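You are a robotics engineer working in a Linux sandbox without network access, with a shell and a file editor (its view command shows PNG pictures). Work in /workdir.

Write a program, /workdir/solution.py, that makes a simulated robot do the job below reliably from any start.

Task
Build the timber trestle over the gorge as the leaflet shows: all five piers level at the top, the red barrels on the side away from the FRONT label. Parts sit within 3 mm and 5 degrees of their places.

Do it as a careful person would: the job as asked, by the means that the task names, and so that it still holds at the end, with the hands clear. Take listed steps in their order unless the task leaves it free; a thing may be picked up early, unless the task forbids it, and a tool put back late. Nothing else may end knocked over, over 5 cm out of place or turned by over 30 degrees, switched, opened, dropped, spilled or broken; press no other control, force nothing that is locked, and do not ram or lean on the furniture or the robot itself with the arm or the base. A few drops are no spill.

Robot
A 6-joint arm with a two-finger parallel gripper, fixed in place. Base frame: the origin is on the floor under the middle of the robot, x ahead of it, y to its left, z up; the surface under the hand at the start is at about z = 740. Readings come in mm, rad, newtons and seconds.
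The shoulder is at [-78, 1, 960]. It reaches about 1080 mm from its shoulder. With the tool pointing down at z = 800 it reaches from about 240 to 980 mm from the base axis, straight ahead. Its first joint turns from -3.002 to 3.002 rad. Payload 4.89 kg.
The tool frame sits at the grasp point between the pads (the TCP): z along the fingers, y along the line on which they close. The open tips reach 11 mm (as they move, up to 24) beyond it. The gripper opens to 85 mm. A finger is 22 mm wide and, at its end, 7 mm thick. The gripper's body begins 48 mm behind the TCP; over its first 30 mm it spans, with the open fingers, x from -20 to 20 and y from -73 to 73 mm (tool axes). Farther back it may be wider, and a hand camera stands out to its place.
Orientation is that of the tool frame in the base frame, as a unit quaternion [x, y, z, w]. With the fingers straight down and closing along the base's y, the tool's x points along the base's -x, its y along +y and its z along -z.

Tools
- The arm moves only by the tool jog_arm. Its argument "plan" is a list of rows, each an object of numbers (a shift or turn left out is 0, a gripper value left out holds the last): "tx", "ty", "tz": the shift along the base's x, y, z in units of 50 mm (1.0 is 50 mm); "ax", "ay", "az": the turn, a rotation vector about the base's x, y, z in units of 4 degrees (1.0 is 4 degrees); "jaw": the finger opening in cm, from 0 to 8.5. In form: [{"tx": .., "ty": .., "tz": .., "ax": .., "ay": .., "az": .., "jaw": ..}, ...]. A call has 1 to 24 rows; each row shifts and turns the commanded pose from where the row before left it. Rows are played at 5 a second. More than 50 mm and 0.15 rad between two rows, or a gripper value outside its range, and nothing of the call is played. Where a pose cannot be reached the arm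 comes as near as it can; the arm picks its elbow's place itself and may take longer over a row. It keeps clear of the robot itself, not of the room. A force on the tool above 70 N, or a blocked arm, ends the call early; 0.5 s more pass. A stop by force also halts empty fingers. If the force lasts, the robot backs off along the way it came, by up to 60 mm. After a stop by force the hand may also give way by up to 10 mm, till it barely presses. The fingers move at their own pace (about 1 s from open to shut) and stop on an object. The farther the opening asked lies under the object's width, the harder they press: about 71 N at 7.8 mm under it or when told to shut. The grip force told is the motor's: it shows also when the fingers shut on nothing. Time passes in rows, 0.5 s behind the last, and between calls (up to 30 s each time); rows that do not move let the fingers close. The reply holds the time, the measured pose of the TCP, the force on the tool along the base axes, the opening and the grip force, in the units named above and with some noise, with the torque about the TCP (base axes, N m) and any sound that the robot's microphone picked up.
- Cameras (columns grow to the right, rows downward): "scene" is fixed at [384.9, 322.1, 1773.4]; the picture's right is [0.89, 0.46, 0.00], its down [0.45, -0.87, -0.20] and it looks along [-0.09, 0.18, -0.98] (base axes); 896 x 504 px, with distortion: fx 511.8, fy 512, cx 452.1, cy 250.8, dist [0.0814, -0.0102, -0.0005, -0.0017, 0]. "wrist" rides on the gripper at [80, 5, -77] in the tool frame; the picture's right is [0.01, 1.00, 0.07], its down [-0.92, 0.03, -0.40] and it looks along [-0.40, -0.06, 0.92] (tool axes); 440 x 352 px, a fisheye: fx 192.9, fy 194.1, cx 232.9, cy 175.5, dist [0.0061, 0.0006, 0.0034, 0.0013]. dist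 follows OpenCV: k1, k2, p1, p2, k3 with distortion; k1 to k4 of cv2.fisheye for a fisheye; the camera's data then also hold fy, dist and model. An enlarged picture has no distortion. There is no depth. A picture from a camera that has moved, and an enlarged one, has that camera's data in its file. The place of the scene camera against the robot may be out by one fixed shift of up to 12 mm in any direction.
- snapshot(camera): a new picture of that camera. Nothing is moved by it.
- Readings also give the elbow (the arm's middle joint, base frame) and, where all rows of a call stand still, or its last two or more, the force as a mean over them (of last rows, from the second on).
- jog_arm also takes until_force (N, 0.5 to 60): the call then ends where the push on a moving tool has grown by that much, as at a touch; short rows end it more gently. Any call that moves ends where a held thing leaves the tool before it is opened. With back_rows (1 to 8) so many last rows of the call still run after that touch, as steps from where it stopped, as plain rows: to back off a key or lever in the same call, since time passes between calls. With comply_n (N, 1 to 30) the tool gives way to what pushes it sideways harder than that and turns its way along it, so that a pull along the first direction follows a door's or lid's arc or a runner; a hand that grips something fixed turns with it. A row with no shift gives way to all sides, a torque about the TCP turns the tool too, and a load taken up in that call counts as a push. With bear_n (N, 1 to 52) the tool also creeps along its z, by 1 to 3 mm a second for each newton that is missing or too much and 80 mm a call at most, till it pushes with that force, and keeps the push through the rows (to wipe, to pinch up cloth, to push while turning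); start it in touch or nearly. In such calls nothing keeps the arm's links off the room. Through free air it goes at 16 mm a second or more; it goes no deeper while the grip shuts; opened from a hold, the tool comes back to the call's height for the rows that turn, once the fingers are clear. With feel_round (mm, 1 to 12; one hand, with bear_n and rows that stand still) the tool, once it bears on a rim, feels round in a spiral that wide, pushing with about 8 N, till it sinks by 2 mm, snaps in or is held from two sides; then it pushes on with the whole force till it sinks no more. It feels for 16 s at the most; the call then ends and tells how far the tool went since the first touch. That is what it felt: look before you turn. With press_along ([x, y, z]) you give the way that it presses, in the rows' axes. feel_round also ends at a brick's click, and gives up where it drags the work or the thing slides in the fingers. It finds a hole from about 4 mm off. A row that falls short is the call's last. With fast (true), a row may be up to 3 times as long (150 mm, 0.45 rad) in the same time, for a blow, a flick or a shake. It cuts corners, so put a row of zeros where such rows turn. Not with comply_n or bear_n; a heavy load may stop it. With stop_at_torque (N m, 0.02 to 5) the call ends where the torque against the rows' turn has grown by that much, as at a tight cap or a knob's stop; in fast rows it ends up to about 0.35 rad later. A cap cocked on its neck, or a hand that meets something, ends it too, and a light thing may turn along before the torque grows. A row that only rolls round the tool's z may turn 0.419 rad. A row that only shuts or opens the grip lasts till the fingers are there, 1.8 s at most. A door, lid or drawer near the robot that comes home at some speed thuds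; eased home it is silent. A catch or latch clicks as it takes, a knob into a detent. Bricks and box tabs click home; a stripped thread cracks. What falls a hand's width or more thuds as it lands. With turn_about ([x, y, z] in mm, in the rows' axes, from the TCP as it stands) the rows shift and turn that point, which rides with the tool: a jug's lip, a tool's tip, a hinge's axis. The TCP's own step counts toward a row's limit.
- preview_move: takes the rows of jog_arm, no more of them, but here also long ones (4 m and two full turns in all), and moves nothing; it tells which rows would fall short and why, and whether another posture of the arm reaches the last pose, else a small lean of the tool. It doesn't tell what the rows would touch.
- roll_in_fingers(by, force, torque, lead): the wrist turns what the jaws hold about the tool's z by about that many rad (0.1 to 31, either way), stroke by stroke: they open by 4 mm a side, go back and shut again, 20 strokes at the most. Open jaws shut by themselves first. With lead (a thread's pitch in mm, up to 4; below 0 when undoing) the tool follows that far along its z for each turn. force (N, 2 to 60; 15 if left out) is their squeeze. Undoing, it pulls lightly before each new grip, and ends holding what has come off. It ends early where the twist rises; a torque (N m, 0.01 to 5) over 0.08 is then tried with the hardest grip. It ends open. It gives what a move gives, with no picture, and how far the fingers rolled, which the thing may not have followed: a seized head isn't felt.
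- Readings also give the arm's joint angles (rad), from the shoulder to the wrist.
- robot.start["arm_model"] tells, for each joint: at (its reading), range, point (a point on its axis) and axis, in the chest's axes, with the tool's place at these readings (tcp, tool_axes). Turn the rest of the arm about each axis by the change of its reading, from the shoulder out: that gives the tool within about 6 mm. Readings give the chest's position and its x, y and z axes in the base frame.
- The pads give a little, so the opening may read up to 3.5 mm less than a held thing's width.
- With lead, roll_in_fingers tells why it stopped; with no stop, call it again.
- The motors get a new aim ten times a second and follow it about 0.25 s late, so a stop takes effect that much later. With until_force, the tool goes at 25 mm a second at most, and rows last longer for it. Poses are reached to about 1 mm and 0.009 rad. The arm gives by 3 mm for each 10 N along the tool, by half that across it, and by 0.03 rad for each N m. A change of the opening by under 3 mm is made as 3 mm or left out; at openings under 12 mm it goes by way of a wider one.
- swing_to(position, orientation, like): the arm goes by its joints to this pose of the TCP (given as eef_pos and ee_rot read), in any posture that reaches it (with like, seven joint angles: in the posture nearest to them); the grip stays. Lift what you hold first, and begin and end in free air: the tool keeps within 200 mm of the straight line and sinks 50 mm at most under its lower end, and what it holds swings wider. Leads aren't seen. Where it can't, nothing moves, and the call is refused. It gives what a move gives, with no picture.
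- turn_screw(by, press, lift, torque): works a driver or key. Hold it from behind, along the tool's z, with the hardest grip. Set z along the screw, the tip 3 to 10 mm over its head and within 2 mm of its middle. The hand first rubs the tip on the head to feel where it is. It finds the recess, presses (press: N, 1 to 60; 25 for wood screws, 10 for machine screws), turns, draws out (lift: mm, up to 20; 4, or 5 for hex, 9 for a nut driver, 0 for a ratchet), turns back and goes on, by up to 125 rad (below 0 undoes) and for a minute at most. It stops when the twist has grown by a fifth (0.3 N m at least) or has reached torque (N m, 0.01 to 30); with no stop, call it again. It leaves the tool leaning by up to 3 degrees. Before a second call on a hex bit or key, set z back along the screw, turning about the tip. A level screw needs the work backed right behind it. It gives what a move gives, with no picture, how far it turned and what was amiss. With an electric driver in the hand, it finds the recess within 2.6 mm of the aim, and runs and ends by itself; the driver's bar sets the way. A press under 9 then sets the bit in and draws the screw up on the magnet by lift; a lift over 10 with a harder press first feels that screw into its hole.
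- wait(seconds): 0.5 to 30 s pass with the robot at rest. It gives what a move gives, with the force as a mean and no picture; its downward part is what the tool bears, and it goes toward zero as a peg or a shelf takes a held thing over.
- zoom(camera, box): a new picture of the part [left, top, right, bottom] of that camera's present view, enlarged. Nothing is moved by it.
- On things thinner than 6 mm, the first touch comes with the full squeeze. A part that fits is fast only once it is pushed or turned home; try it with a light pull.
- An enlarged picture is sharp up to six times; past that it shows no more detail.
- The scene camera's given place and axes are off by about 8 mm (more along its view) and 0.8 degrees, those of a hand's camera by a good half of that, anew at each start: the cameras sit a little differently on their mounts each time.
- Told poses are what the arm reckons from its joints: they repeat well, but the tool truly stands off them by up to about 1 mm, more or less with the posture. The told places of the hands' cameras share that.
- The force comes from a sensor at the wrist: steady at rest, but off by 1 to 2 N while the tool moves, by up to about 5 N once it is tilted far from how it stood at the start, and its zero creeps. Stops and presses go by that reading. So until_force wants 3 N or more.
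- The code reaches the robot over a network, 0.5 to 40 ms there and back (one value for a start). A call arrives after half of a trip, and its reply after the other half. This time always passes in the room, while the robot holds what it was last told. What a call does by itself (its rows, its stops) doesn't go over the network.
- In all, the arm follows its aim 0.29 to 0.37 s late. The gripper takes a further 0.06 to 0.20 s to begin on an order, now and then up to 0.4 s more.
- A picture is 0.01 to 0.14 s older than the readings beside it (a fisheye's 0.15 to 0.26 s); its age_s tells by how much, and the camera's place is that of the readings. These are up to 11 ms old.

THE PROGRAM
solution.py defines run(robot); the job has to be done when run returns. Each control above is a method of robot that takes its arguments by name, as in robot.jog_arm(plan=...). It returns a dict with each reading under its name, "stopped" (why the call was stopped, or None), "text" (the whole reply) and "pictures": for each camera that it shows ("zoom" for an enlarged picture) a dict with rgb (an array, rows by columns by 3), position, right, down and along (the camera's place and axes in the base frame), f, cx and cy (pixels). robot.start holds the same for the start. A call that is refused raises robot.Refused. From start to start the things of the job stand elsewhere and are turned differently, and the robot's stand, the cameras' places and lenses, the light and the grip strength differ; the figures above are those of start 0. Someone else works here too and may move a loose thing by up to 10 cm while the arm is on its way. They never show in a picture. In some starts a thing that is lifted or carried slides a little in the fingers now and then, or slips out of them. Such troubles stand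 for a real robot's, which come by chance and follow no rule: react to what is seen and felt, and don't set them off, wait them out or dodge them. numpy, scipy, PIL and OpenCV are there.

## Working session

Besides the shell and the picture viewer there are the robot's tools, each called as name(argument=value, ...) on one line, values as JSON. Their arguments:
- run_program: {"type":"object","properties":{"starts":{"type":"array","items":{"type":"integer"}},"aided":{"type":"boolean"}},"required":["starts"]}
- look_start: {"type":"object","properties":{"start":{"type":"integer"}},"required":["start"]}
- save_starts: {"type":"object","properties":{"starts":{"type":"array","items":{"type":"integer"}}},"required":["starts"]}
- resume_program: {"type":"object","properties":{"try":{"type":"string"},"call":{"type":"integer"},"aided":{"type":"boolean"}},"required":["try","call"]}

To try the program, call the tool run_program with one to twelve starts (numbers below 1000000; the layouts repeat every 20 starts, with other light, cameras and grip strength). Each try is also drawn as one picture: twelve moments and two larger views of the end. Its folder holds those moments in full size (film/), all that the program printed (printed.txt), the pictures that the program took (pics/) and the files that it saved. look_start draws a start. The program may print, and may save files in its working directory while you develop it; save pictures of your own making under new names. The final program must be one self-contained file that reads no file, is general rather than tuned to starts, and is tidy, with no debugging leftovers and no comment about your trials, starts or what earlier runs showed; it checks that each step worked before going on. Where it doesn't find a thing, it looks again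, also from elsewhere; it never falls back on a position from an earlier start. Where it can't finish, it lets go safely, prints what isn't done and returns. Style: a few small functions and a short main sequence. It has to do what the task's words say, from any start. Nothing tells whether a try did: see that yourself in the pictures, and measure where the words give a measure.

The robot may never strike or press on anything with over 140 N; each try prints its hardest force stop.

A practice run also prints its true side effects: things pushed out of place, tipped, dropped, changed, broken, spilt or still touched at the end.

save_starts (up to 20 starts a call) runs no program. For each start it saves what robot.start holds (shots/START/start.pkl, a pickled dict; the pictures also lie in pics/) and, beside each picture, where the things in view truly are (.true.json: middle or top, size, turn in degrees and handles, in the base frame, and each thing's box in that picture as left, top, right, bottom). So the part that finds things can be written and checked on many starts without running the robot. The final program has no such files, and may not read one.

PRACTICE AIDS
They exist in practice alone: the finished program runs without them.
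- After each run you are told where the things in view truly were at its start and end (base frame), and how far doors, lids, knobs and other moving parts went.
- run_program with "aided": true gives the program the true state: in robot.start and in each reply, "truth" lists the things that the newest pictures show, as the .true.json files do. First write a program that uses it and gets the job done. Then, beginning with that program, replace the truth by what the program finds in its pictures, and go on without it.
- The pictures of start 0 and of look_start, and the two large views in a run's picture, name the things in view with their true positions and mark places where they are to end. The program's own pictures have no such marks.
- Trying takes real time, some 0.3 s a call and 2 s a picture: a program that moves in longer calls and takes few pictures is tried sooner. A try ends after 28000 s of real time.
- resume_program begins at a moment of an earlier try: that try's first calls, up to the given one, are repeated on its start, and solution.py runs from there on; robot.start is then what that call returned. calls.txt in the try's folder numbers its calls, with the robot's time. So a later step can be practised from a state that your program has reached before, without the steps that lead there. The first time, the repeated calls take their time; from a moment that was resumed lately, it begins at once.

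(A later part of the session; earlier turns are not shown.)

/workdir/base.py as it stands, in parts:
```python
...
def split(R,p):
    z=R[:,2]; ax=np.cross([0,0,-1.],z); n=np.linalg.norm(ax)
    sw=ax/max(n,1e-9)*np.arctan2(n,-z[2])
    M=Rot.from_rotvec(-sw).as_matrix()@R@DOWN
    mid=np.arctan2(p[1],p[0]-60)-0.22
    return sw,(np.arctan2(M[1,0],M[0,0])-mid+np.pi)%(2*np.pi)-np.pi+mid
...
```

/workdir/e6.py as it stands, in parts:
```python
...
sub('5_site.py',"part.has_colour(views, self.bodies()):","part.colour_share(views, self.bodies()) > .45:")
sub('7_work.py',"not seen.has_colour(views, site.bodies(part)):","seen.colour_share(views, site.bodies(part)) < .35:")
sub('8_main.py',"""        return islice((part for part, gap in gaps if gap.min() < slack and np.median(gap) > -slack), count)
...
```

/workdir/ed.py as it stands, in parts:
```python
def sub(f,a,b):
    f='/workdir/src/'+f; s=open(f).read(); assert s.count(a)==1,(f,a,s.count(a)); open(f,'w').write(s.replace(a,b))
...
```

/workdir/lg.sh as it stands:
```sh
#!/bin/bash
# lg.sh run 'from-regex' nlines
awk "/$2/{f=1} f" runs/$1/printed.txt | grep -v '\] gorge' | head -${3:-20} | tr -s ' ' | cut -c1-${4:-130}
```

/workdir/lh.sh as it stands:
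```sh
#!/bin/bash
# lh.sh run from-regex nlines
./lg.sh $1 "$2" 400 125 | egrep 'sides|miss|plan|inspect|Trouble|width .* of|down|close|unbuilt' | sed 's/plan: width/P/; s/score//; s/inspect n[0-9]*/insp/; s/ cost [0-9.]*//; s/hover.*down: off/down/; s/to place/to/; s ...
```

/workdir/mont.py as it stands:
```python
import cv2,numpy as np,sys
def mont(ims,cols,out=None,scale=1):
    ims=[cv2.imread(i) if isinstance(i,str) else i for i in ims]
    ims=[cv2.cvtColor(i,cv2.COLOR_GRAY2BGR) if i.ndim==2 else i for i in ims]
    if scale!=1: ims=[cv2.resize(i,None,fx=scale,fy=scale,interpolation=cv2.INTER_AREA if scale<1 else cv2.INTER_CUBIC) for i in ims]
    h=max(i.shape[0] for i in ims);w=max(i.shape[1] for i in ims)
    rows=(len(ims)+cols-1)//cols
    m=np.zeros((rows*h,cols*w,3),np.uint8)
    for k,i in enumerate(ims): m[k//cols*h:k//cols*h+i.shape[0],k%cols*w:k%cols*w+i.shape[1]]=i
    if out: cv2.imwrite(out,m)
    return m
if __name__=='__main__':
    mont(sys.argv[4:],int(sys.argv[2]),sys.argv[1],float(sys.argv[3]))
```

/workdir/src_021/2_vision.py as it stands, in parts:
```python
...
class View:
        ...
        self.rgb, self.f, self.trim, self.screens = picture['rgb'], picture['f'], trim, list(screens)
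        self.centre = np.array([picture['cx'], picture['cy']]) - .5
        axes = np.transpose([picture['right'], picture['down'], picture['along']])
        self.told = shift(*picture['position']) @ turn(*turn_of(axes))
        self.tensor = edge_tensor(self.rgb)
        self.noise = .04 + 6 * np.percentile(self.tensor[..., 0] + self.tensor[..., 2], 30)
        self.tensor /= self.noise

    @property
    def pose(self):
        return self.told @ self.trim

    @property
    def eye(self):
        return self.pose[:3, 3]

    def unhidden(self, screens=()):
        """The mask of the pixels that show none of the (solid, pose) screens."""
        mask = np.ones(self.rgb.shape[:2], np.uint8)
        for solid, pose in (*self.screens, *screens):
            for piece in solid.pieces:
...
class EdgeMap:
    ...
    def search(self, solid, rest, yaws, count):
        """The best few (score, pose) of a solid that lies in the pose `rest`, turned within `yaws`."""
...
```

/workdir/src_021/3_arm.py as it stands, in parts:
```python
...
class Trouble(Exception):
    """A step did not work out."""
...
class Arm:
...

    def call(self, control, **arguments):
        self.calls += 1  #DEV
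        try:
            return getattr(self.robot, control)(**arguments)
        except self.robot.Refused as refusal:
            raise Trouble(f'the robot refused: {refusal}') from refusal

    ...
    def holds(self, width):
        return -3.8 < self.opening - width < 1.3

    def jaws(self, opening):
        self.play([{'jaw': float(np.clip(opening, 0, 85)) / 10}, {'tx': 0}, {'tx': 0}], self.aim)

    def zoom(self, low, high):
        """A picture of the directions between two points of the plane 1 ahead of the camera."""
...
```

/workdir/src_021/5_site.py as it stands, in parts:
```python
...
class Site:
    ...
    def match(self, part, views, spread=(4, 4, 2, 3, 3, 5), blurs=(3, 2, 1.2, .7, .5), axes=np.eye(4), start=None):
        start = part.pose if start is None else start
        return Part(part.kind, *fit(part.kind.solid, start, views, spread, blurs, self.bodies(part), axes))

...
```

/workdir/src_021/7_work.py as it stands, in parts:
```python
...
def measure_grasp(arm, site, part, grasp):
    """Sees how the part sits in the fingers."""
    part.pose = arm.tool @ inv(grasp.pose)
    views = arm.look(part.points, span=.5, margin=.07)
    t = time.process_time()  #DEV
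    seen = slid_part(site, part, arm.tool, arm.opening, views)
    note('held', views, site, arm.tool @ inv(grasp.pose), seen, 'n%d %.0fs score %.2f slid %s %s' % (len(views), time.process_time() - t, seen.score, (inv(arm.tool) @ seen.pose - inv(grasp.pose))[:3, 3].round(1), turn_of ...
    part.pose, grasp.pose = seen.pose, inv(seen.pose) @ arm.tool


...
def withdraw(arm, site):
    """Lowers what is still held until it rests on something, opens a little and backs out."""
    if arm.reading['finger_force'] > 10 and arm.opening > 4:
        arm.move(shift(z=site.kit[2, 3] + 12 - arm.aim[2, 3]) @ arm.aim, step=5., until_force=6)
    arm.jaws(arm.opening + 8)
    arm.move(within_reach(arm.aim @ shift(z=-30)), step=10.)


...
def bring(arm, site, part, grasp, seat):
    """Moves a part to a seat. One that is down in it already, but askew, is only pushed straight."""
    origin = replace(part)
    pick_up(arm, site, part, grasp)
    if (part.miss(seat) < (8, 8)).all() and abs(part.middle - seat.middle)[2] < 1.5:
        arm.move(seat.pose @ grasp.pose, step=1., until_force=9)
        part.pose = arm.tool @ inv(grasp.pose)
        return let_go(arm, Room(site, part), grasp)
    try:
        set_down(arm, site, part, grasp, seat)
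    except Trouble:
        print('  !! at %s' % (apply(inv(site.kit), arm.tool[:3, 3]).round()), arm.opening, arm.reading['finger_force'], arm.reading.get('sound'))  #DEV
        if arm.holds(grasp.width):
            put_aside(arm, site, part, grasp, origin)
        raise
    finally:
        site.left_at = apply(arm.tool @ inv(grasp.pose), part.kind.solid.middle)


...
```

```bash
cd /workdir && sed -n 148,160p runs/022_start45/printed.txt | tr -s ' ' | cut -c1-170; cat sn.py cr2.py dev.py; export OMP_NUM_THREADS=1 OPENBLAS_NUM_THREADS=1; python3 cr2.py 35 330 4 o 022_start45 68 72 73 75 77
```

```text
 [61] gorge n2 score 0.73 off [ 0.1 0.2 -0.2] 0.10
 miss [0.3 0.5]
Next: the barrel
 call 523 t 774
 t0 0.02 +3.6/4 t180 0.02 -3.6/4 [62] sides -> 0
 plan: width 13.8 cost 0.0 at [0. 0. 4.] lean 0 -> 0, to place [0. 0.]
 [63] inspect n2 score 0.00 moved [0.4 0. ]
Trouble: it is not where it was
 [64] survey 
 gorge in survey 0.56 [1.2 0.1]
 [65] close [ 85. 1. 138.]
missing [] [('barrel', [280.0, -188.0, 9.0], 0, 0.8)]
Next: the barrel
from dev import *
ims=[]
k=float(sys.argv[1]); run=None; al=False
for a in sys.argv[2:]:
    if a=='all': al=True; continue
    if '_' in a: run=a; continue
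    V,site,part,D=load_note(run,int(a))
    for v in V:
        B=[(part.kind.solid,D['seen'])] if part else [p.body for p in site.parts()]
        if al and part: B+=[p.body for p in site.parts() if p is not part]
        im=draw(v,B,k); cv2.putText(im,a,(5,20),0,.7,(0,255,0),2); ims.append(im)
mont(ims,min(len(ims),int(2000/440/k)),'v/a.png')
from dev import *
# cr2.py R px cols [o] run n ...
R,px,cols=float(sys.argv[1]),int(sys.argv[2]),int(sys.argv[3]); ims=[]; over=False
for a in sys.argv[4:]:
    if a=='o': over=True; continue
    if '_' in a: run=a; continue
    V,site,part,D=load_note(run,int(a)); part.pose=D['seen']; p=part.middle
    for v in V:
        if not v.frames(p): continue
        k=px/2/(R*v.f/norm(p-v.eye)); im=cv2.getRectSubPix(draw(v,[part.body] if over else [],k),(px,px),tuple(map(float,(v.project(p)+.5)*k)))
        cv2.putText(im,a,(5,20),0,.7,(0,255,0),2); ims.append(im)
mont(ims,cols,'v/a.png')
import glob,pickle,json,time,sys
exec(''.join(open(f).read() for f in sorted(glob.glob('/workdir/src/[0-9]*.py'))))
from mont import mont
def scene_view(n):
    s=pickle.load(open(f'shots/{n}/start.pkl','rb')); p=dict(s['pictures']['scene'])
    K=np.array([[p['f'],0,p['cx']-.5],[0,p['fy'],p['cy']-.5],[0,0,1]])
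    p['rgb']=cv2.undistort(p['rgb'],K,p['dist'])
    return View(p), json.load(open(f'shots/{n}/pics/000_scene.true.json'))['things'], s
def true_kit(t):
    g=lambda k:np.array([x for x in t if x['name'].startswith(k+' ')][0]['centre'],float)
    a,b=g('tallest'),g('shortest'); s=norm((b-a)[:2])/550
    o=a+(b-a)*245/550
    return shift(o[0],o[1],a[2]-46.3*s)@turn(z=np.degrees(np.arctan2((b-a)[1],(b-a)[0]))),s
def unpack(ds,trim,opening=85):
    out=[]
    for d in ds:
        T=d['told']
        out.append(View(dict(rgb=d['rgb'],f=d['f'],cx=d['centre'][0]+.5,cy=d['centre'][1]+.5,right=T[:3,0],down=T[:3,1],along=T[:3,2],position=T[:3,3]),trim,[(hand_screen(d.get('opening',opening)),d['tool'])]))
    return out
def draw(view,items,k=1.5,gamma=.8,hand=False):
    im=cv2.resize(np.uint8(255*(view.rgb[:,:,::-1]/255)**gamma),None,fx=k,fy=k,interpolation=cv2.INTER_CUBIC)
    for i,(solid,pose) in enumerate(items):
        near=[apply(pose,solid.edges[view.outline(solid,pose,[x for j,x in enumerate(items) if j!=i]),0])]
        for p in (view.project(near[0])+.5)*k-.5: cv2.circle(im,tuple((p*16).round().astype(int)),12,[(0,0,255),(255,0,255),(0,255,255),(255,255,0)][i%4],-1,cv2.LINE_AA,4)
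    if hand:
        m=cv2.resize(view.unhidden([]),None,fx=k,fy=k)
        cv2.drawContours(im,cv2.findContours(1-m,cv2.RETR_LIST,1)[0],-1,(0,255,0),1)
    return im
def load(n):
    D=pickle.load(open(f'data/s{n}.pkl','rb'))
    trim=D['trim'].copy(); V=unpack(D['cal'],trim); S=unpack(D['views'],trim)
    P,s=fit(Solid(*gorge_shape(),step=4.),D['kit']@np.diag([D['scale']]*3+[1]),V+S,(5, 5, 5, .005, .005, 1, 1, 3, 3, 3, .4, .4, .4), (2,1.2, .7, .5))
    truth=[]
    for t in D['truth']:
        if 'centre' in t and not any(norm(np.subtract(t['centre'],u['centre']))<2 for u in truth): truth.append(t)
    return Site(shift(*P[:3,3])@turn(z=yaw_of(P)),norm(P[:3,0])),V,S,truth
def report(p,truth):
    nm=p.kind.name.split()
    c=[t for t in truth if all(w in t['name'].split() for w in nm)]
    t=min(c,key=lambda t:norm(p.middle-t['centre']))
    d=p.middle-t['centre']; tilt=np.degrees(np.arccos(np.clip(p.pose[2,2],-1,1)))
    per=360/len(p.kind.twins)
    dy=(np.degrees(np.arctan2(p.pose[1,0],p.pose[0,0]))-t['yaw']+per/2)%per-per/2
    return '%.2f d=%.0f yaw%+.0f tilt %.0f/%d'%(p.score,norm(d),dy,tilt,t['tilt'])

def stocked(n):
    kit,scale,ps=pickle.load(open(f'data/p{n}.pkl','rb')); site=Site(kit,scale)
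    K={p.kind.name:p.kind for p in site.places}
    site.loose=[Part(K[nm],pose) for nm,pose in ps]
    site.loose=[site.settled(p) if p.kind.name=='stringer' else p for p in site.loose]
    return site
SITES={}
def load_note(run,n):
    D=pickle.load(open(f'runs/{run}/n{n:03d}.pkl','rb')); st=D['state']
    if run not in SITES: SITES[run]=Site(st['kit'],st['scale'])
    site=SITES[run]; site.built={}; site.follow_gorge(st['gorge'])
    K={p.kind.name:p.kind for p in (*site.places,site.gorge)}
    site.loose=[Part(K[nm],p) for nm,p in st['loose']]
    site.built={site.places[i]:Part(site.places[i].kind,p) for i,p in st['built']}
    part=None
    if D['kind']:
        c=[p for p in (site.gorge,*site.parts()) if p.kind.name==D['kind']]
        part=min(c,key=lambda p:norm((p.pose-D['seen'])[:3,3])) if c else Part(K[D['kind']],D['seen'])
        if part is not site.gorge: part.pose=D['before']
    return unpack(D['views'],D['trim']),site,part,D
def notes(run,tag):
    import re
    return [int(m) for m in re.findall(r'\[(\d+)\] '+tag,open(f'runs/{run}/printed.txt').read())]
def stations_of(V,D):
    it=iter(V); return [[next(it) for _ in range(k)] for k in D['sizes']]

def stock(site,st):
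    likely=site.recall(sum(st,[]))
    for kind in sorted(site.missing(), key=lambda kind: -len(kind.solid.edges)):
        site.accept([part for part in likely if part.kind is kind] + site.lying_parts(kind, st),sum(st,[]))
def desc(site,p): return '%s %s t%.0f %.2f'%(p.kind.name,apply(inv(site.kit),p.middle).round().astype(int),tilt_of(p.pose),p.score)

def learn(run,upto):
    for n in notes(run,'inspect'):
        if n<upto:
            V,site,p,D=load_note(run,n); q=Part(p.kind,D['seen'])
            if p.kind.tint is None: p.kind.tint=np.median(q.tints(V,site.bodies(p)),0)
```

View /workdir/v/a.png

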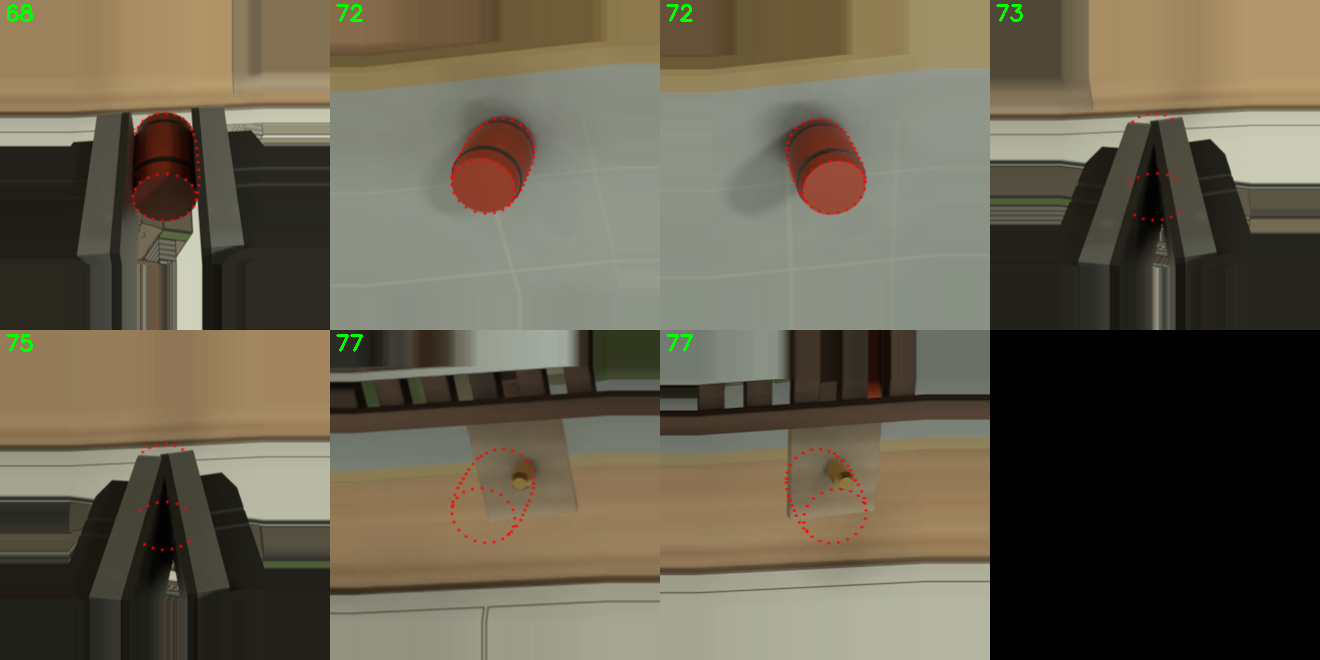

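```bash
cd /workdir && ls runs/022_start45 | grep -v pkl; ls runs/022_start45/film; sed -n 640,668p runs/022_start45/calls.txt | cut -c1-200
```

```text
calls.txt
film
film.png
pics
printed.txt
solution.py
00_0s.png
01_39s.png
02_104s.png
03_145s.png
04_204s.png
05_290s.png
06_472s.png
07_648s.png
08_839s.png
09_982s.png
10_1159s.png
11_1340s.png
640 750.8 s jog_arm
641 750.8 s zoom
642 752.1 s jog_arm
643 753.1 s jog_arm
644 755.1 s jog_arm
645 757.0 s jog_arm
646 758.6 s jog_arm
647 764.1 s jog_arm
648 765.1 s jog_arm
649 765.1 s zoom
650 765.7 s zoom
651 767.2 s jog_arm
652 768.2 s jog_arm
653 769.2 s jog_arm
654 770.2 s jog_arm
655 772.3 s jog_arm
656 773.9 s jog_arm
657 775.1 s jog_arm
658 775.1 s zoom
659 775.8 s zoom
660 777.5 s jog_arm
661 778.5 s jog_arm
662 779.5 s jog_arm
663 780.5 s jog_arm
664 782.7 s jog_arm
665 783.7 s jog_arm
666 785.4 s jog_arm
667 786.8 s jog_arm
668 788.2 s jog_arm
```

```bash
cd /workdir && ls runs/022_start45/pics | wc -l; ls runs/022_start45/pics | head -3; cat > solution.py <<'E'
import numpy as np, cv2
def run(robot):
    s=robot.start
    print({k:s.get(k) for k in ('eef_pos','gripper_width','finger_force','force','stopped')})
    r=robot.snapshot(camera='wrist'); cv2.imwrite('w.png',r['pictures']['wrist']['rgb'][:,:,::-1])
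    print([t for t in r.get('truth',[]) if 'barrel' in t['name']])
    r=robot.zoom(camera='wrist',box=[150,170,330,352]); cv2.imwrite('z.png',r['pictures']['zoom']['rgb'][:,:,::-1])
    print([t for t in r.get('truth',[]) if 'barrel' in t['name']])
E
```

```text
1788
000_scene.json
000_scene.png
000_wrist.json
```

resume_program(try="022_start45", call=648, aided=true)

```text
start 45: the program ran to its end; ended at 765 s after 2 calls; force stops 0; side effects: trestle barrel1 is still touched; picture: runs/023_start45/film.png
truly, at the start (base frame, mm): shortest timber pier middle [668.0, 482.0, 777.0], turned 172.0 degrees; medium timber pier middle [87.0, 573.0, 791.0], turned -8.0 degrees; tallest timber pier middle [143.0, 558.0, 800.0], turned 172.0 degrees; tall timber pier middle [612.0, 496.0, 797.0], turned -8.0 degrees; short timber pier middle [28.0, 575.0, 783.0], turned 172.0 degrees; stone abutment middle [-16.0, 412.0, 779.0], turned -43.0 degrees; long stringer middle [596.0, 269.0, 752.0], turned -7.0 degrees; track deck middle [82.0, 471.0, 762.0], turned 172.0 degrees; red water barrel middle [36.0, 423.0, 765.0], turned -32.0 degrees; stone abutment middle [768.0, 374.0, 770.0], turned 178.0 degrees; long stringer middle [352.0, 379.0, 761.0], turned -7.0 degrees; track deck middle [627.0, 377.0, 762.0], turned 171.0 degrees; red water barrel middle [670.0, 322.0, 765.0], turned 117.0 degrees
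truly, at the end (base frame, mm): shortest timber pier middle [270.0, 540.0, 833.0], turned 172.0 degrees; medium timber pier middle [324.0, 539.0, 824.0], turned -8.0 degrees; tallest timber pier middle [377.0, 525.0, 810.0], turned 171.0 degrees; tall timber pier middle [432.0, 523.0, 818.0], turned -8.0 degrees; short timber pier middle [484.0, 509.0, 827.0], turned -8.0 degrees; stone abutment middle [538.0, 501.0, 842.0], turned -9.0 degrees; long stringer middle [376.0, 509.0, 856.0], turned -8.0 degrees; track deck middle [461.0, 513.0, 863.0], turned 171.0 degrees; red water barrel middle [329.0, 577.0, 862.0], turned -27.0 degrees; stone abutment middle [216.0, 548.0, 842.0], turned 172.0 degrees; long stringer middle [380.0, 540.0, 856.0], turned -8.0 degrees; track deck middle [293.0, 537.0, 863.0], turned 172.0 degrees; red water barrel middle [410.0, 559.0, 946.0], turned 83.0 degrees; plaster gorge middle [377.0, 524.0, 790.0], turned -8.0 degrees; trestle kit board middle [369.0, 467.0, 755.0], turned -8.0 degrees; trestle leaflet middle [443.0, 753.0, 879.0], turned -10.0 degrees
{'eef_pos': [410.2, 563.0, 910.8], 'gripper_width': 10.4, 'finger_force': 13.5, 'force': [0.1, 0.0, -0.3], 'stopped': None}
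[{'name': 'red water barrel', 'centre': [329.0, 577.0, 862.0], 'size': [14.0, 14.0, 18.0], 'yaw': -27.0, 'tilt': 0, 'foot_top_z': [853.0, 871.0]}, {'name': 'red water barrel', 'centre': [410.0, 559.0, 946.0], 'size': [14.0, 14.0, 18.0], 'yaw': 83.0, 'tilt': 8, 'foot_top_z': [936.0, 956.0]}]
[{'name': 'red water barrel', 'centre': [329.0, 577.0, 862.0], 'size': [14.0, 14.0, 18.0], 'yaw': -27.0, 'tilt': 0, 'foot_top_z': [853.0, 871.0]}, {'name': 'red water barrel', 'centre': [410.0, 559.0, 946.0], 'size': [14.0, 14.0, 18.0], 'yaw': 83.0, 'tilt': 8, 'foot_top_z': [936.0, 956.0]}]
```

```bash
cd /workdir && cat > t26.py <<'E'
import re,glob,collections,numpy as np
S=collections.defaultdict(list); F=collections.defaultdict(list)
for f in sorted(glob.glob('runs/01[1-9]*/printed.txt')+glob.glob('runs/02*/printed.txt')):
    k=None
    for l in open(f):
        if m:=re.match('Next: the (.*)',l): k=m[1].split()[-1]
        if m:=re.search(r'\[(\d+)\] held n\d+ .*score ([\d.]+)',l): S[k].append((float(m[2]),f.split('/')[1],m[1]))
        if m:=re.search(r'width ([\d.]+) of ([\d.]+), force (\d+)',l): F[k].append((float(m[1])-float(m[2]),float(m[3])))
for k in S:
    s=sorted(S[k]); print(k,len(s),'median',s[len(s)//2][0],s[:6]); print('   dw',np.percentile(np.array(F[k])[:,0],[0,5,50,95,100]).round(1),'F',np.percentile(np.array(F[k])[:,1],[0,5,50,95,100]))
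E
python3 t26.py; grep -h BUILT runs/01[134]*/printed.txt runs/022*/printed.txt | tr -s ' ' | grep -o "[a-z ]*: stopped in row [0-9]*: the held" | sort | uniq -c
```

```text
None 246 median 0.67 [(0.41, '013_start0', '41'), (0.42, '013_start27', '28'), (0.43, '013_start32', '44'), (0.45, '013_start32', '22'), (0.46, '013_start0', '40'), (0.46, '013_start21', '3')]
   dw [-7.6 -0.3 -0.1  0.2  0.4] F [ 0. 24. 45. 82. 93.]
pier 25 median 0.57 [(0.49, '022_start45', '28'), (0.5, '022_start45', '18'), (0.5, '022_start45', '3'), (0.51, '022_start42', '28'), (0.52, '022_start42', '18'), (0.52, '022_start43', '28')]
   dw [-0.3 -0.3 -0.1  0.1  0.1] F [18.  21.  40.  93.6 95. ]
barrel 13 median 0.55 [(0.12, '022_start45', '73'), (0.13, '022_start45', '75'), (0.52, '017_start2', '17'), (0.53, '017_start1', '17'), (0.53, '017_start1', '25'), (0.53, '022_start45', '68')]
   dw [-5.7 -1.5 -0.1  0.   0.2] F [ 1.  14.6 28.  54.2 55. ]
abutment 20 median 0.71 [(0.6, '022_start42', '13'), (0.64, '018_start7', '8'), (0.64, '022_start43', '13'), (0.66, '021_start8', '3'), (0.67, '018_start5', '3'), (0.68, '021_start3', '8')]
   dw [-0.3 -0.2  0.   0.3  0.3] F [20.   20.   41.   80.05 81.  ]
stringer 18 median 0.72 [(0.61, '018_start8', '33'), (0.61, '021_start8', '17'), (0.66, '022_start42', '43'), (0.68, '018_start7', '17'), (0.7, '021_start8', '23'), (0.7, '021_start8', '33')]
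   dw [-7.  -4.6 -0.1  0.1  0.1] F [ 0.    6.05 37.5  65.   65.  ]
deck 10 median 0.8 [(0.76, '022_start42', '53'), (0.77, '022_start45', '53'), (0.77, '022_start45', '58'), (0.78, '022_start43', '53'), (0.79, '022_start40', '61'), (0.8, '022_start40', '53')]
   dw [-0.3 -0.3 -0.1  0.   0. ] F [20.  20.  23.5 34.  34. ]
      1 deck: stopped in row 10: the held
      1 deck: stopped in row 5: the held
      1 short pier: stopped in row 14: the held
```

```bash
cd /workdir && cat > solution.py <<'E'
import numpy as np, cv2
def run(robot):
    def show(r): print({k:r.get(k) for k in ('eef_pos','gripper_width','finger_force','sound')}, str(r['stopped'])[:50])
    show(robot.jog_arm(plan=[{'tz':.4}]+[{'tx':.15,'ty':-.45}]*8+[{'tz':-.5}]*5+[{'tx':0}]))
    show(robot.jog_arm(plan=[{'tz':-.1}]*9,until_force=6))
    r=robot.jog_arm(plan=[{'jaw':2.6},{'tx':0},{'tx':0}]); show(r); print(r['text'][-200:])
    show(robot.jog_arm(plan=[{'tz':.2}]*6))
    r=robot.snapshot(camera='wrist')
    print([t for t in r.get('truth',[]) if 'barrel' in t['name']])
E
```

```text
(no output)
```

resume_program(try="022_start45", call=648, aided=true)

```text
start 45: the program ran to its end; ended at 774 s after 5 calls; force stops 0; side effects: none; picture: runs/024_start45/film.png
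truly, at the start (base frame, mm): shortest timber pier middle [668.0, 482.0, 777.0], turned 172.0 degrees; medium timber pier middle [87.0, 573.0, 791.0], turned -8.0 degrees; tallest timber pier middle [143.0, 558.0, 800.0], turned 172.0 degrees; tall timber pier middle [612.0, 496.0, 797.0], turned -8.0 degrees; short timber pier middle [28.0, 575.0, 783.0], turned 172.0 degrees; stone abutment middle [-16.0, 412.0, 779.0], turned -43.0 degrees; long stringer middle [596.0, 269.0, 752.0], turned -7.0 degrees; track deck middle [82.0, 471.0, 762.0], turned 172.0 degrees; red water barrel middle [36.0, 423.0, 765.0], turned -32.0 degrees; stone abutment middle [768.0, 374.0, 770.0], turned 178.0 degrees; long stringer middle [352.0, 379.0, 761.0], turned -7.0 degrees; track deck middle [627.0, 377.0, 762.0], turned 171.0 degrees; red water barrel middle [670.0, 322.0, 765.0], turned 117.0 degrees
truly, at the end (base frame, mm): shortest timber pier middle [270.0, 540.0, 833.0], turned 172.0 degrees; medium timber pier middle [324.0, 539.0, 824.0], turned -8.0 degrees; tallest timber pier middle [377.0, 525.0, 810.0], turned 171.0 degrees; tall timber pier middle [432.0, 523.0, 818.0], turned -8.0 degrees; short timber pier middle [484.0, 509.0, 827.0], turned -8.0 degrees; long stringer middle [376.0, 509.0, 856.0], turned -8.0 degrees; track deck middle [461.0, 513.0, 863.0], turned 171.0 degrees; red water barrel middle [329.0, 577.0, 862.0], turned -27.0 degrees; stone abutment middle [216.0, 548.0, 842.0], turned 172.0 degrees; long stringer middle [380.0, 540.0, 856.0], turned -8.0 degrees; track deck middle [293.0, 537.0, 863.0], turned 172.0 degrees; red water barrel middle [466.0, 385.0, 765.0], turned 2.0 degrees; trestle kit board middle [369.0, 467.0,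 755.0], turned -8.0 degrees; plaster gorge middle [377.0, 524.0, 790.0], turned -8.0 degrees; trestle leaflet middle [443.0, 753.0, 879.0], turned -10.0 degrees
{'eef_pos': [470.4, 383.4, 805.2], 'gripper_width': 10.4, 'finger_force': 14.6, 'sound': None} None
{'eef_pos': [470.5, 383.6, 779.0], 'gripper_width': 10.4, 'finger_force': 14.0, 'sound': None} stopped in row 7: the force on the tool changed by
{'eef_pos': [470.5, 383.6, 779.2], 'gripper_width': 26.3, 'finger_force': 0.0, 'sound': None} None
.566, -0.922]
elbow: [237.1, 105.9, 1332.0]
joints allow a turn about the tool's z of: [3.84, -2.094]
chest position: [-0.1, 0.0, 959.9]
chest axes: [[1.0, 0.0, 0.0], [0.0, 1.0, 0.0], [0.0, 0.0, 1.0]]
{'eef_pos': [470.1, 383.5, 838.9], 'gripper_width': 26.3, 'finger_force': 0.1, 'sound': None} None
[{'name': 'red water barrel', 'centre': [329.0, 577.0, 862.0], 'size': [14.0, 14.0, 18.0], 'yaw': -27.0, 'tilt': 0, 'foot_top_z': [853.0, 871.0]}, {'name': 'red water barrel', 'centre': [466.0, 385.0, 765.0], 'size': [14.0, 14.0, 18.0], 'yaw': 2.0, 'tilt': 0, 'foot_top_z': [755.0, 774.0]}]
```

```bash
cd /workdir && python3 - <<'E'
from ed import *
sub('3_arm','''    def call(self, control''','''    @property
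    def loaded(self):
        return self.reading['finger_force'] > 5 and self.opening > 4

    def call(self, control''')
sub('7_work','''    part.pose, grasp.pose = seen.pose, inv(seen.pose) @ arm.tool
''','''    if seen.score < .28:
        raise Trouble('it has slid off the pads')
    part.pose, grasp.pose = seen.pose, inv(seen.pose) @ arm.tool
''')
sub('7_work',"if arm.reading['finger_force'] > 10 and arm.opening > 4:","if arm.loaded:")
sub('7_work',"arm.jaws(arm.opening + 8)","arm.jaws(arm.opening + (16 if arm.loaded else 8))")
sub('7_work','''        if arm.holds(grasp.width):
            put_aside''','''        if arm.loaded:
            put_aside''')
E
cat ed.py; export OMP_NUM_THREADS=1 OPENBLAS_NUM_THREADS=1; python3 cr2.py 45 330 3 o 022_start45 80 81; grep -B8 -A3 'fell short' runs/022_start45/printed.txt | head -14| tr -s ' ' | cut -c1-150
```

```text
def sub(f,a,b):
    f='/workdir/src/'+f; s=open(f).read(); assert s.count(a)==1,(f,a,s.count(a)); open(f,'w').write(s.replace(a,b))
def span(f,a,b,new):
    s=open('/workdir/src/'+f).read(); i=s.index(a); j=s.index(b,i) if b else len(s); open('/workdir/src/'+f,'w').write(s[:i]+new+s[j:])
 gorge in survey 0.61 [0.4 0. ]
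 [95] close [ 56. 48. 138.]
missing [] [('barrel', [17.0, 68.0, 6.0], 91, 0.51)]
Next: the barrel
 call 1040 t 1202
 t88 0.54 -1.0/1 t92 0.59 +0.0/0 [96] sides -> 92
 [97] inspect n2 score 0.43 moved [0.7 1.8]
Trouble: it is not where it was
Trouble: the arm fell short
 [98] survey 
 gorge in survey 0.60 [0.5 0. ]
 [99] close [ 56. 48. 138.]
--
 t90 0.48 -1.0/1 t90 0.55 +0.6/1 [114] sides -> 90Traceback (most recent call last):
  File "<stdin>", line 2, in <module>
  File "/workdir/ed.py", line 2, in sub
    f='/workdir/src/'+f; s=open(f).read(); assert s.count(a)==1,(f,a,s.count(a)); open(f,'w').write(s.replace(a,b))
                           ~~~~^^^
FileNotFoundError: [Errno 2] No such file or directory: '/workdir/src/3_arm'
```

View /workdir/v/a.png

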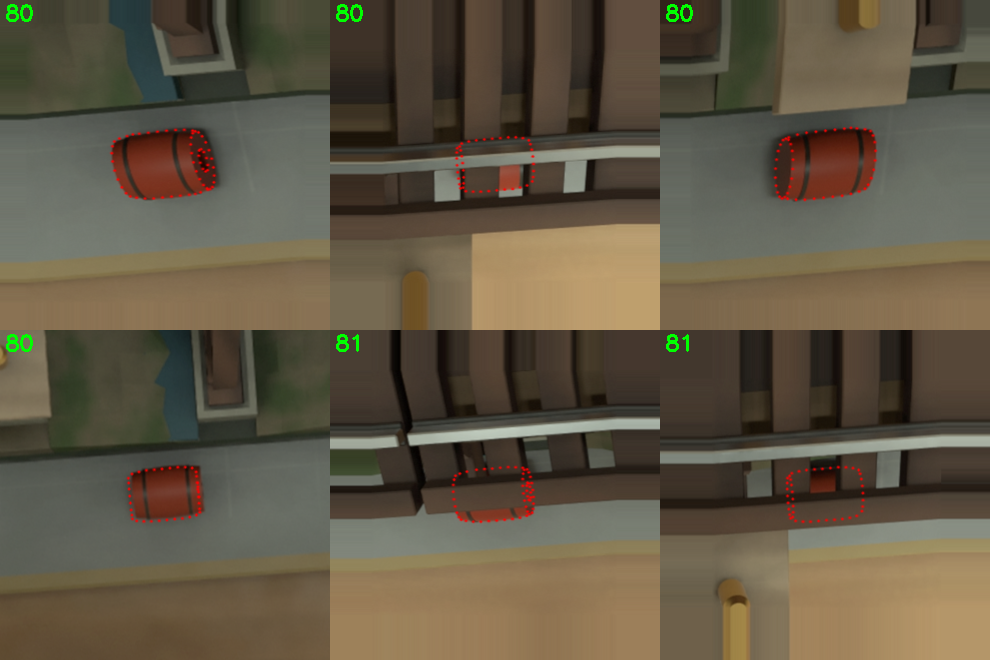

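```bash
cd /workdir && python3 - <<'E'
from ed import *
sub('3_arm.py','''    def call(self, control''','''    @property
    def loaded(self):
        return self.reading['finger_force'] > 5 and self.opening > 4

    def call(self, control''')
sub('7_work.py','''    part.pose, grasp.pose = seen.pose, inv(seen.pose) @ arm.tool
''','''    if seen.score < .28:
        raise Trouble('it has slid off the pads')
    part.pose, grasp.pose = seen.pose, inv(seen.pose) @ arm.tool
''')
sub('7_work.py',"if arm.reading['finger_force'] > 10 and arm.opening > 4:","if arm.loaded:")
sub('7_work.py',"arm.jaws(arm.opening + 8)","arm.jaws(arm.opening + (16 if arm.loaded else 8))")
sub('7_work.py','''        if arm.holds(grasp.width):
            put_aside''','''        if arm.loaded:
            put_aside''')
E
./opt.sh "only=[3,4,11,12], drop=[(11,),(12,),(3,4)], tries=5, seed=1"
```

```text
1623 solution.py
```

run_program(starts=[1,2,6,9])

```text
start 1: the program ran to its end; ended at 501 s after 384 calls; force stops 0; side effects: none; picture: runs/025_start1/film.png
truly, at the start (base frame, mm): shortest timber pier middle [650.0, 634.0, 763.0], turned 170.0 degrees; medium timber pier middle [60.0, 748.0, 778.0], turned -10.0 degrees; tallest timber pier middle [117.0, 731.0, 787.0], turned 170.0 degrees; tall timber pier middle [593.0, 651.0, 784.0], turned -10.0 degrees; short timber pier middle [0.0, 752.0, 769.0], turned 170.0 degrees; stone abutment middle [-53.0, 845.0, 745.0], turned 162.0 degrees; long stringer middle [136.0, 494.0, 739.0], turned 167.0 degrees; track deck middle [33.0, 644.0, 748.0], turned 155.0 degrees; red water barrel middle [17.0, 571.0, 751.0], turned 105.0 degrees; stone abutment middle [613.0, 428.0, 765.0], turned -109.0 degrees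; long stringer middle [325.0, 553.0, 747.0], turned -11.0 degrees; track deck middle [623.0, 541.0, 748.0], turned 18.0 degrees; red water barrel middle [604.0, 483.0, 751.0], turned 147.0 degrees
truly, at the end (base frame, mm): shortest timber pier middle [650.0, 634.0, 763.0], turned 170.0 degrees; medium timber pier middle [301.0, 704.0, 811.0], turned -10.0 degrees; tallest timber pier middle [117.0, 731.0, 787.0], turned 170.0 degrees; tall timber pier middle [113.0, 557.0, 749.0], turned -60.0 degrees; short timber pier middle [0.0, 752.0, 769.0], turned 170.0 degrees; stone abutment middle [-53.0, 845.0, 745.0], turned 162.0 degrees; long stringer middle [136.0, 495.0, 739.0], turned 167.0 degrees; track deck middle [25.0, 654.0, 748.0], turned 157.0 degrees; red water barrel middle [17.0, 571.0, 751.0], turned 105.0 degrees; stone abutment middle [613.0, 428.0, 765.0], turned -109.0 degrees; long stringer middle [325.0, 553.0, 747.0], turned -12.0 degrees; track deck middle [623.0, 541.0, 748.0], turned 18.0 degrees; red water barrel middle [604.0, 483.0, 751.0], turned 147.0 degrees; plaster gorge middle [354.0, 688.0, 777.0], turned -10.0 degrees
                                                                                                                                                                                                                                                                                                                                                                                                                                                                                                                                                                                                                                                                                                                                                                                                                                                                                                                                                                                                                                                                                                                                                                                                                                                                    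                                                                                                                                                                                                                                                                                                                                                                                                                                                                                                                                                                                                                                                                                                                                                                                                                                                                                                                                                                                                                                                                             BUILT 1 ['tall pier: practice drop @100', 'tall pier: stopped in row 4: the held thing left the too @195', 'tall pier: stopped in row 4: the held thing left the too @261', 'tall pier: stopped in row 4: the held thing left the too @327'] t 766

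start 2: the program ran to its end; ended at 760 s after 572 calls; force stops 0; side effects: none; picture: runs/025_start2/film.png
truly, at the start (base frame, mm): shortest timber pier middle [683.0, 524.0, 768.0], turned 166.0 degrees; medium timber pier middle [118.0, 671.0, 783.0], turned -14.0 degrees; tallest timber pier middle [172.0, 651.0, 791.0], turned 166.0 degrees; tall timber pier middle [629.0, 544.0, 788.0], turned -14.0 degrees; short timber pier middle [61.0, 679.0, 774.0], turned 166.0 degrees; stone abutment middle [63.0, 470.0, 770.0], turned -169.0 degrees; long stringer middle [258.0, 425.0, 753.0], turned 174.0 degrees; track deck middle [98.0, 558.0, 754.0], turned 149.0 degrees; red water barrel middle [51.0, 515.0, 756.0], turned -97.0 degrees; stone abutment middle [607.0, 312.0, 767.0], turned 19.0 degrees; long stringer middle [354.0, 459.0, 753.0], turned 164.0 degrees; track deck middle [661.0, 423.0, 754.0], turned 156.0 degrees; red water barrel middle [712.0, 496.0, 756.0], turned 92.0 degrees
truly, at the end (base frame, mm): shortest timber pier middle [683.0, 524.0, 768.0], turned 166.0 degrees; medium timber pier middle [350.0, 614.0, 815.0], turned -14.0 degrees; tallest timber pier middle [172.0, 651.0, 791.0], turned 166.0 degrees; tall timber pier middle [454.0, 588.0, 809.0], turned -14.0 degrees; short timber pier middle [61.0, 679.0, 774.0], turned 166.0 degrees; stone abutment middle [63.0, 470.0, 770.0], turned -169.0 degrees; long stringer middle [258.0, 425.0, 753.0], turned 174.0 degrees; track deck middle [98.0, 558.0, 754.0], turned 149.0 degrees; red water barrel middle [359.0, 651.0, 853.0], turned -123.0 degrees; stone abutment middle [607.0, 312.0, 767.0], turned 19.0 degrees; long stringer middle [354.0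, 459.0, 753.0], turned 164.0 degrees; track deck middle [661.0, 423.0, 754.0], turned 156.0 degrees; red water barrel middle [306.0, 493.0, 756.0], turned 23.0 degrees
                                                                                                                                                                                                                                                                                                                                                                                                                                                                                                                                                                                                                                                                                                                                                                                                                                                                                                                                                                                                                                                                                                                                                                                                                                                                                                                                                                                                                                                                                                                                                                                                                                                                                                                                                                                                                                                                                                                                                                                                                                                                                                                                                                                                                                                         BUILT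 3 ['medium pier: practice drop @70', 'barrel: practice drop @205', 'barrel: the hand cannot get at it @273', 'barrel: the hand cannot get at it @354', 'barrel: the hand cannot get at it @400', 'barrel: the hand cannot get at it @446', 'barrel: the hand cannot get at it @492', 'barrel: the hand cannot get at it @538'] t 962

start 6: the program ran to its end; ended at 842 s after 578 calls; force stops 0; side effects: none; picture: runs/025_start6/film.png
truly, at the start (base frame, mm): shortest timber pier middle [392.0, 883.0, 772.0], turned -165.0 degrees; medium timber pier middle [-185.0, 736.0, 787.0], turned 15.0 degrees; tallest timber pier middle [-127.0, 744.0, 796.0], turned -165.0 degrees; tall timber pier middle [334.0, 873.0, 792.0], turned 15.0 degrees; short timber pier middle [-240.0, 714.0, 778.0], turned -165.0 degrees; stone abutment middle [-282.0, 674.0, 765.0], turned 8.0 degrees; long stringer middle [164.0, 624.0, 756.0], turned -162.0 degrees; track deck middle [-161.0, 632.0, 757.0], turned -159.0 degrees; red water barrel middle [-148.0, 584.0, 760.0], turned 106.0 degrees; stone abutment middle [417.0, 780.0, 774.0], turned 118.0 degrees; long stringer middle [185.0, 692.0, 756.0], turned -172.0 degrees; track deck middle [541.0, 755.0, 753.0], turned -62.0 degrees; red water barrel middle [467.0, 724.0, 760.0], turned 18.0 degrees; trestle kit board middle [119.0, 749.0, 750.0], turned 15.0 degrees; plaster gorge middle [104.0, 806.0, 786.0], turned 15.0 degrees
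truly, at the end (base frame, mm): shortest timber pier middle [392.0, 883.0, 772.0], turned -165.0 degrees; medium timber pier middle [50.0, 799.0, 820.0], turned 15.0 degrees; tallest timber pier middle [-127.0, 744.0, 796.0], turned -165.0 degrees; tall timber pier middle [156.0, 826.0, 814.0], turned 15.0 degrees; short timber pier middle [-240.0, 714.0, 778.0], turned -165.0 degrees; stone abutment middle [-282.0, 674.0, 765.0], turned 8.0 degrees; long stringer middle [164.0, 624.0, 756.0], turned -162.0 degrees; track deck middle [-161.0, 632.0, 757.0], turned -159.0 degrees; red water barrel middle [-26.0, 625.0, 760.0], turned 112.0 degrees; stone abutment middle [417.0, 780.0, 774.0], turned 118.0 degrees; long stringer middle [185.0, 692.0, 756.0], turned -172.0 degrees; track deck middle [541.0, 755.0, 753.0], turned -62.0 degrees; red water barrel middle [39.0, 837.0, 858.0], turned 22.0 degrees
                                                                                                                                                                                                                                                                                                                                                                                                                                                                                                                                                                                                                                                                                                                                                                                                                                                                                                                                                                                                                                                                                                                                                                                                                                                                                                                                                                                                                                                                                                                                     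                                                                                                                                                                                                                                                                                                                                                                                                                                                                                                                                                                                                                                                                                                                    BUILT 3 ['tall pier: practice drop @100', 'barrel: practice drop @204', 'barrel: the hand cannot get at it @270', 'barrel: the hand cannot get at it @360', 'barrel: the hand cannot get at it @406', 'barrel: the hand cannot get at it @452', 'barrel: the hand cannot get at it @498', 'barrel: the hand cannot get at it @544'] t 1057

start 9: the program ran to its end; ended at 718 s after 525 calls; force stops 0; side effects: none; picture: runs/025_start9/film.png
truly, at the start (base frame, mm): shortest timber pier middle [471.0, 613.0, 769.0], turned -175.0 degrees; medium timber pier middle [-95.0, 570.0, 782.0], turned 5.0 degrees; tallest timber pier middle [-39.0, 568.0, 791.0], turned -175.0 degrees; tall timber pier middle [414.0, 614.0, 788.0], turned 5.0 degrees; short timber pier middle [-150.0, 558.0, 774.0], turned -175.0 degrees; stone abutment middle [-138.0, 338.0, 767.0], turned -177.0 degrees; long stringer middle [195.0, 484.0, 754.0], turned 3.0 degrees; track deck middle [-81.0, 465.0, 754.0], turned -169.0 degrees; red water barrel middle [-128.0, 405.0, 757.0], turned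 129.0 degrees; stone abutment middle [506.0, 398.0, 767.0], turned 135.0 degrees; long stringer middle [162.0, 392.0, 754.0], turned 4.0 degrees; track deck middle [479.0, 520.0, 754.0], turned -179.0 degrees; red water barrel middle [502.0, 467.0, 757.0], turned 1.0 degrees
truly, at the end (base frame, mm): shortest timber pier middle [471.0, 613.0, 769.0], turned -175.0 degrees; medium timber pier middle [136.0, 590.0, 814.0], turned 5.0 degrees; tallest timber pier middle [-39.0, 568.0, 791.0], turned -175.0 degrees; tall timber pier middle [240.0, 598.0, 808.0], turned 5.0 degrees; short timber pier middle [-150.0, 558.0, 774.0], turned -175.0 degrees; stone abutment middle [-138.0, 338.0, 767.0], turned -177.0 degrees; long stringer middle [195.0, 484.0, 754.0], turned 3.0 degrees; track deck middle [-81.0, 465.0, 754.0], turned -169.0 degrees; red water barrel middle [146.0, 462.0, 757.0], turned 0.0 degrees; stone abutment middle [506.0, 398.0, 767.0], turned 135.0 degrees; long stringer middle [162.0, 392.0, 754.0], turned 4.0 degrees; track deck middle [479.0, 520.0, 754.0], turned -179.0 degrees; red water barrel middle [132.0, 628.0, 851.0], turned 6.0 degrees
                                                                                                                                                                                                                                                                                                                                                                                                                                                                                                                                                                                                                                                                                                                                                                                                                                                                                                                                                                                                                                                                                                                                                                                                                                                       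                                                                                                                                                                                                                                                                                                                                                                                                                                                                                                                                                                                                                                                                                                                                                                                                                                                                                                                                                                                                                                            BUILT 3 ['medium pier: practice drop @69', 'barrel: practice drop @206', 'barrel: the hand cannot get at it @307', 'barrel: the hand cannot get at it @353', 'barrel: the hand cannot get at it @399', 'barrel: the hand cannot get at it @445', 'barrel: the hand cannot get at it @491'] t 916
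```

```bash
cd /workdir && awk '/practice drop/{c++} c>=2' runs/025_start2/printed.txt | head -30 | tr -s ' ' | cut -c1-140; echo; awk '/practice drop/{c++} c>=1' runs/025_start1/printed.txt | head -24 | tr -s ' ' | cut -c1-140
```

```text
Trouble: practice drop
 [17] survey 
 gorge in survey 0.57 [0.7 0. ]
 [18] close [ -27. -136. 66.]
missing [] [('barrel', [-67.0, -122.0, 9.0], 0, 0.75)]
Next: the barrel
 call 260 t 401
 t0 0.75 -4.0/4 t180 0.78 +4.0/4 [19] sides -> 180
 [20] inspect n2 score 0.89 moved [0.5 0. ]
Trouble: the hand cannot get at it
 [21] survey 
 gorge in survey 0.57 [0.1 0. ]
missing [] []
Next: the barrel
 call 306 t 491
 t0 0.80 +3.7/4 t180 0.64 -3.7/4 [22] sides -> 0
 plan: width 13.7 cost 0.0 at [ 0. -1. 4.] lean 10 -> 10, to place [0. 0.]
 [23] inspect n2 score 0.77 moved [0.3 0. ]
 width 13.7 of 13.7, force 54
 [24] held n1 1s score 0.53 slid [ 0.1 -1. -0.1] [-0.1 0.7 -0. ]
 [25] gorge n1 score 0.55 off [ 1.2 0.4 -0.1] -0.06
 hover: off [0.2 0.2] down: off [ 0.5 0.2 -1.4] [ 0.2 0. -0. ] [-0.2, -0.3, 3.2] 
 [26] inspect n2 score 0.78 moved [0.6 1. ]
 miss [0.6 1. ]
Next: the barrel
 call 341 t 531
 t180 0.72 +4.0/4 t0 0.71 -4.0/4 [27] sides -> 180
 [28] inspect n2 score 0.87 moved [0.3 0. ]
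Trouble: the hand cannot get at it
 [29] survey 

Trouble: practice drop
 [8] survey 
 gorge in survey 0.62 [0.7 0.1]
 [9] close [ 37. -130. 73.]
missing [] [('tall pier', [87.0, -125.0, 15.0], 90, 0.59)]
Next: the tall pier
 call 155 t 345
 plan: width 71.1 cost 12.0 at [ 3. -0. 52.] lean 6 -> 4, to place [324. 95.]
 [10] inspect n2 score 0.68 moved [0.9 0.2]
 width 68.8 of 71.1, force 26
 [11] held n6 8s score 0.70 slid [-5.6 0.6 0.3] [ 0.2 -0.1 -0.1]
 hover: off [0.5 0.8] down: off [ 0.6 0.5 -0. ] [-0.1 -0.1 -0.3] [-0.7, -2.0, 8.3] 
 [12] inspect n2 score 0.64 moved [0.8 0.4]
 miss [323.9 95.1]
Next: the tall pier
 call 184 t 405
 plan: width 68.4 cost 12.0 at [-6. 0. 46.] lean 56 -> 30, to place [0. 0.]
 [13] inspect n2 score 0.65 moved [1.1 0.1]
 width 66.9 of 68.4, force 34
 !! at [-185. -210. 51.] 62.3 0.6 None
Trouble: stopped in row 4: the held thing left the tool; the commanded pose is now the measured one
 [14] survey 
 gorge in survey 0.65 [0.2 0. ]
 [15] close [-193. -193. 35.]
```

```bash
cd /workdir; for r in 6 9; do grep -h 'sides\|missing' runs/025_start$r/printed.txt | tr -s ' ' | cut -c1-120 | sed -n 2,8p; echo; done; ./lh.sh 025_start2 'practice drop' 14; ./lh.sh 025_start6 'practice drop' 14; ./lh.sh 025_start9 'practice drop' 14
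```

```text
missing [] [('tall pier', [87.0, -111.0, 50.0], 14, 0.44)]
 t0 0.82 +3.7/4 t180 0.67 -3.7/4 [15] sides -> 0
missing [] [('barrel', [-172.0, -142.0, 8.0], 0, 0.86)]
 t0 0.81 -4.0/4 t180 0.82 +4.0/4 [19] sides -> 180
missing [] []
 t0 0.80 +3.7/4 t180 0.65 -3.7/4 [22] sides -> 0
 t180 0.84 +4.0/4 t0 0.83 -4.0/4 [29] sides -> 180

missing [] [('medium pier', [-32.0, -52.0, 34.0], 64, 0.54)]
 t0 0.83 +3.5/4 t180 0.68 -3.5/4 [15] sides -> 0
missing [] [('barrel', [-54.0, -122.0, 8.0], 1, 0.88)]
 t0 0.80 +3.6/4 t180 0.65 -3.6/4 [19] sides -> 0
 t0 0.85 -4.0/4 t180 0.87 +4.0/4 [24] sides -> 180
missing [] []
 t180 0.81 +4.0/4 t0 0.80 -4.0/4 [27] sides -> 180

Trouble: practice drop; [4] close [ -28. -129. 86.];missing [] [('medium pier', [-28, -118, 44.0], 15, .43)]; P 7.7 at [-0. . 51.] lean 15 -> 0, to [0. .]; [5] insp .45 moved [0.6 .3]; width 7.6 of 7.7, force 95; down [ .3 .2 -0.4] [-0. .1 .1] [-0.2, .3, 6.0] ; [8] insp .38 moved [1.3 .5]; miss [1.7 .5]; P 7.7 at [-0. . 63.] lean 0 -> 0, to [0. .]; [10] insp .53 moved [1.3 .4]; width 7.6 of 7.7, force 95; down [ .1 .5 -0.1] [ . . -0.3] [-1, -0.1, 6.2] ; [13] insp .45 moved [0.7 .2];
Trouble: practice drop; [9] close [ 86. -127. 70.];missing [] [('tall pier', [87, -111, 50.0], 14, .44)]; P 7.8 at [ . . 64.] lean 14 -> 0, to [0. .]; [10] insp .44 moved [0.3 .1]; width 7.6 of 7.8, force 48; down [-0. .6 -0.2] [ .1 -0.2 .3] [-0.4, -2, 6.9] ; [13] insp .38 moved [1. .3]; miss [1. .3]; t0 .82 +3.7/4 t180 .67 -3.7/4 [15] sides -> 0; P 14.0 at [0. . 4.] lean 0 -> 0, to [0. .]; [16] insp .83 moved [0.2 . ]; width 14.0 of 14, force 28;Trouble: practice drop;
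Trouble: practice drop; [4] close [-26. -51. 83.];missing [] [('medium pier', [-32, -52, 34.0], 64, .54)]; P 64.8 at [ 6. . 32.] lean 37 -> 30, to [0. .]; [5] insp .63 moved [0.2 .4]; width 63.6 of 64.8, force 40; down [ .4 -0.2 -0.2] [ . -0.2 -0.1] [0.4, -0.5, 1.9] 9: the force on; [8] insp .49 moved [0.6 .3]; miss [0.5 .3]; P 7.4 at [ . . 61.] lean 1 -> 0, to [0. .]; [10] insp .52 moved [0.4 .8]; width 7.2 of 7.4, force 82; down [ . .2 -0.3] [-0.1 .1 -0.3] [-0.6, -1, 7.4] ; [13] insp .45 moved [0.6 .3];
```

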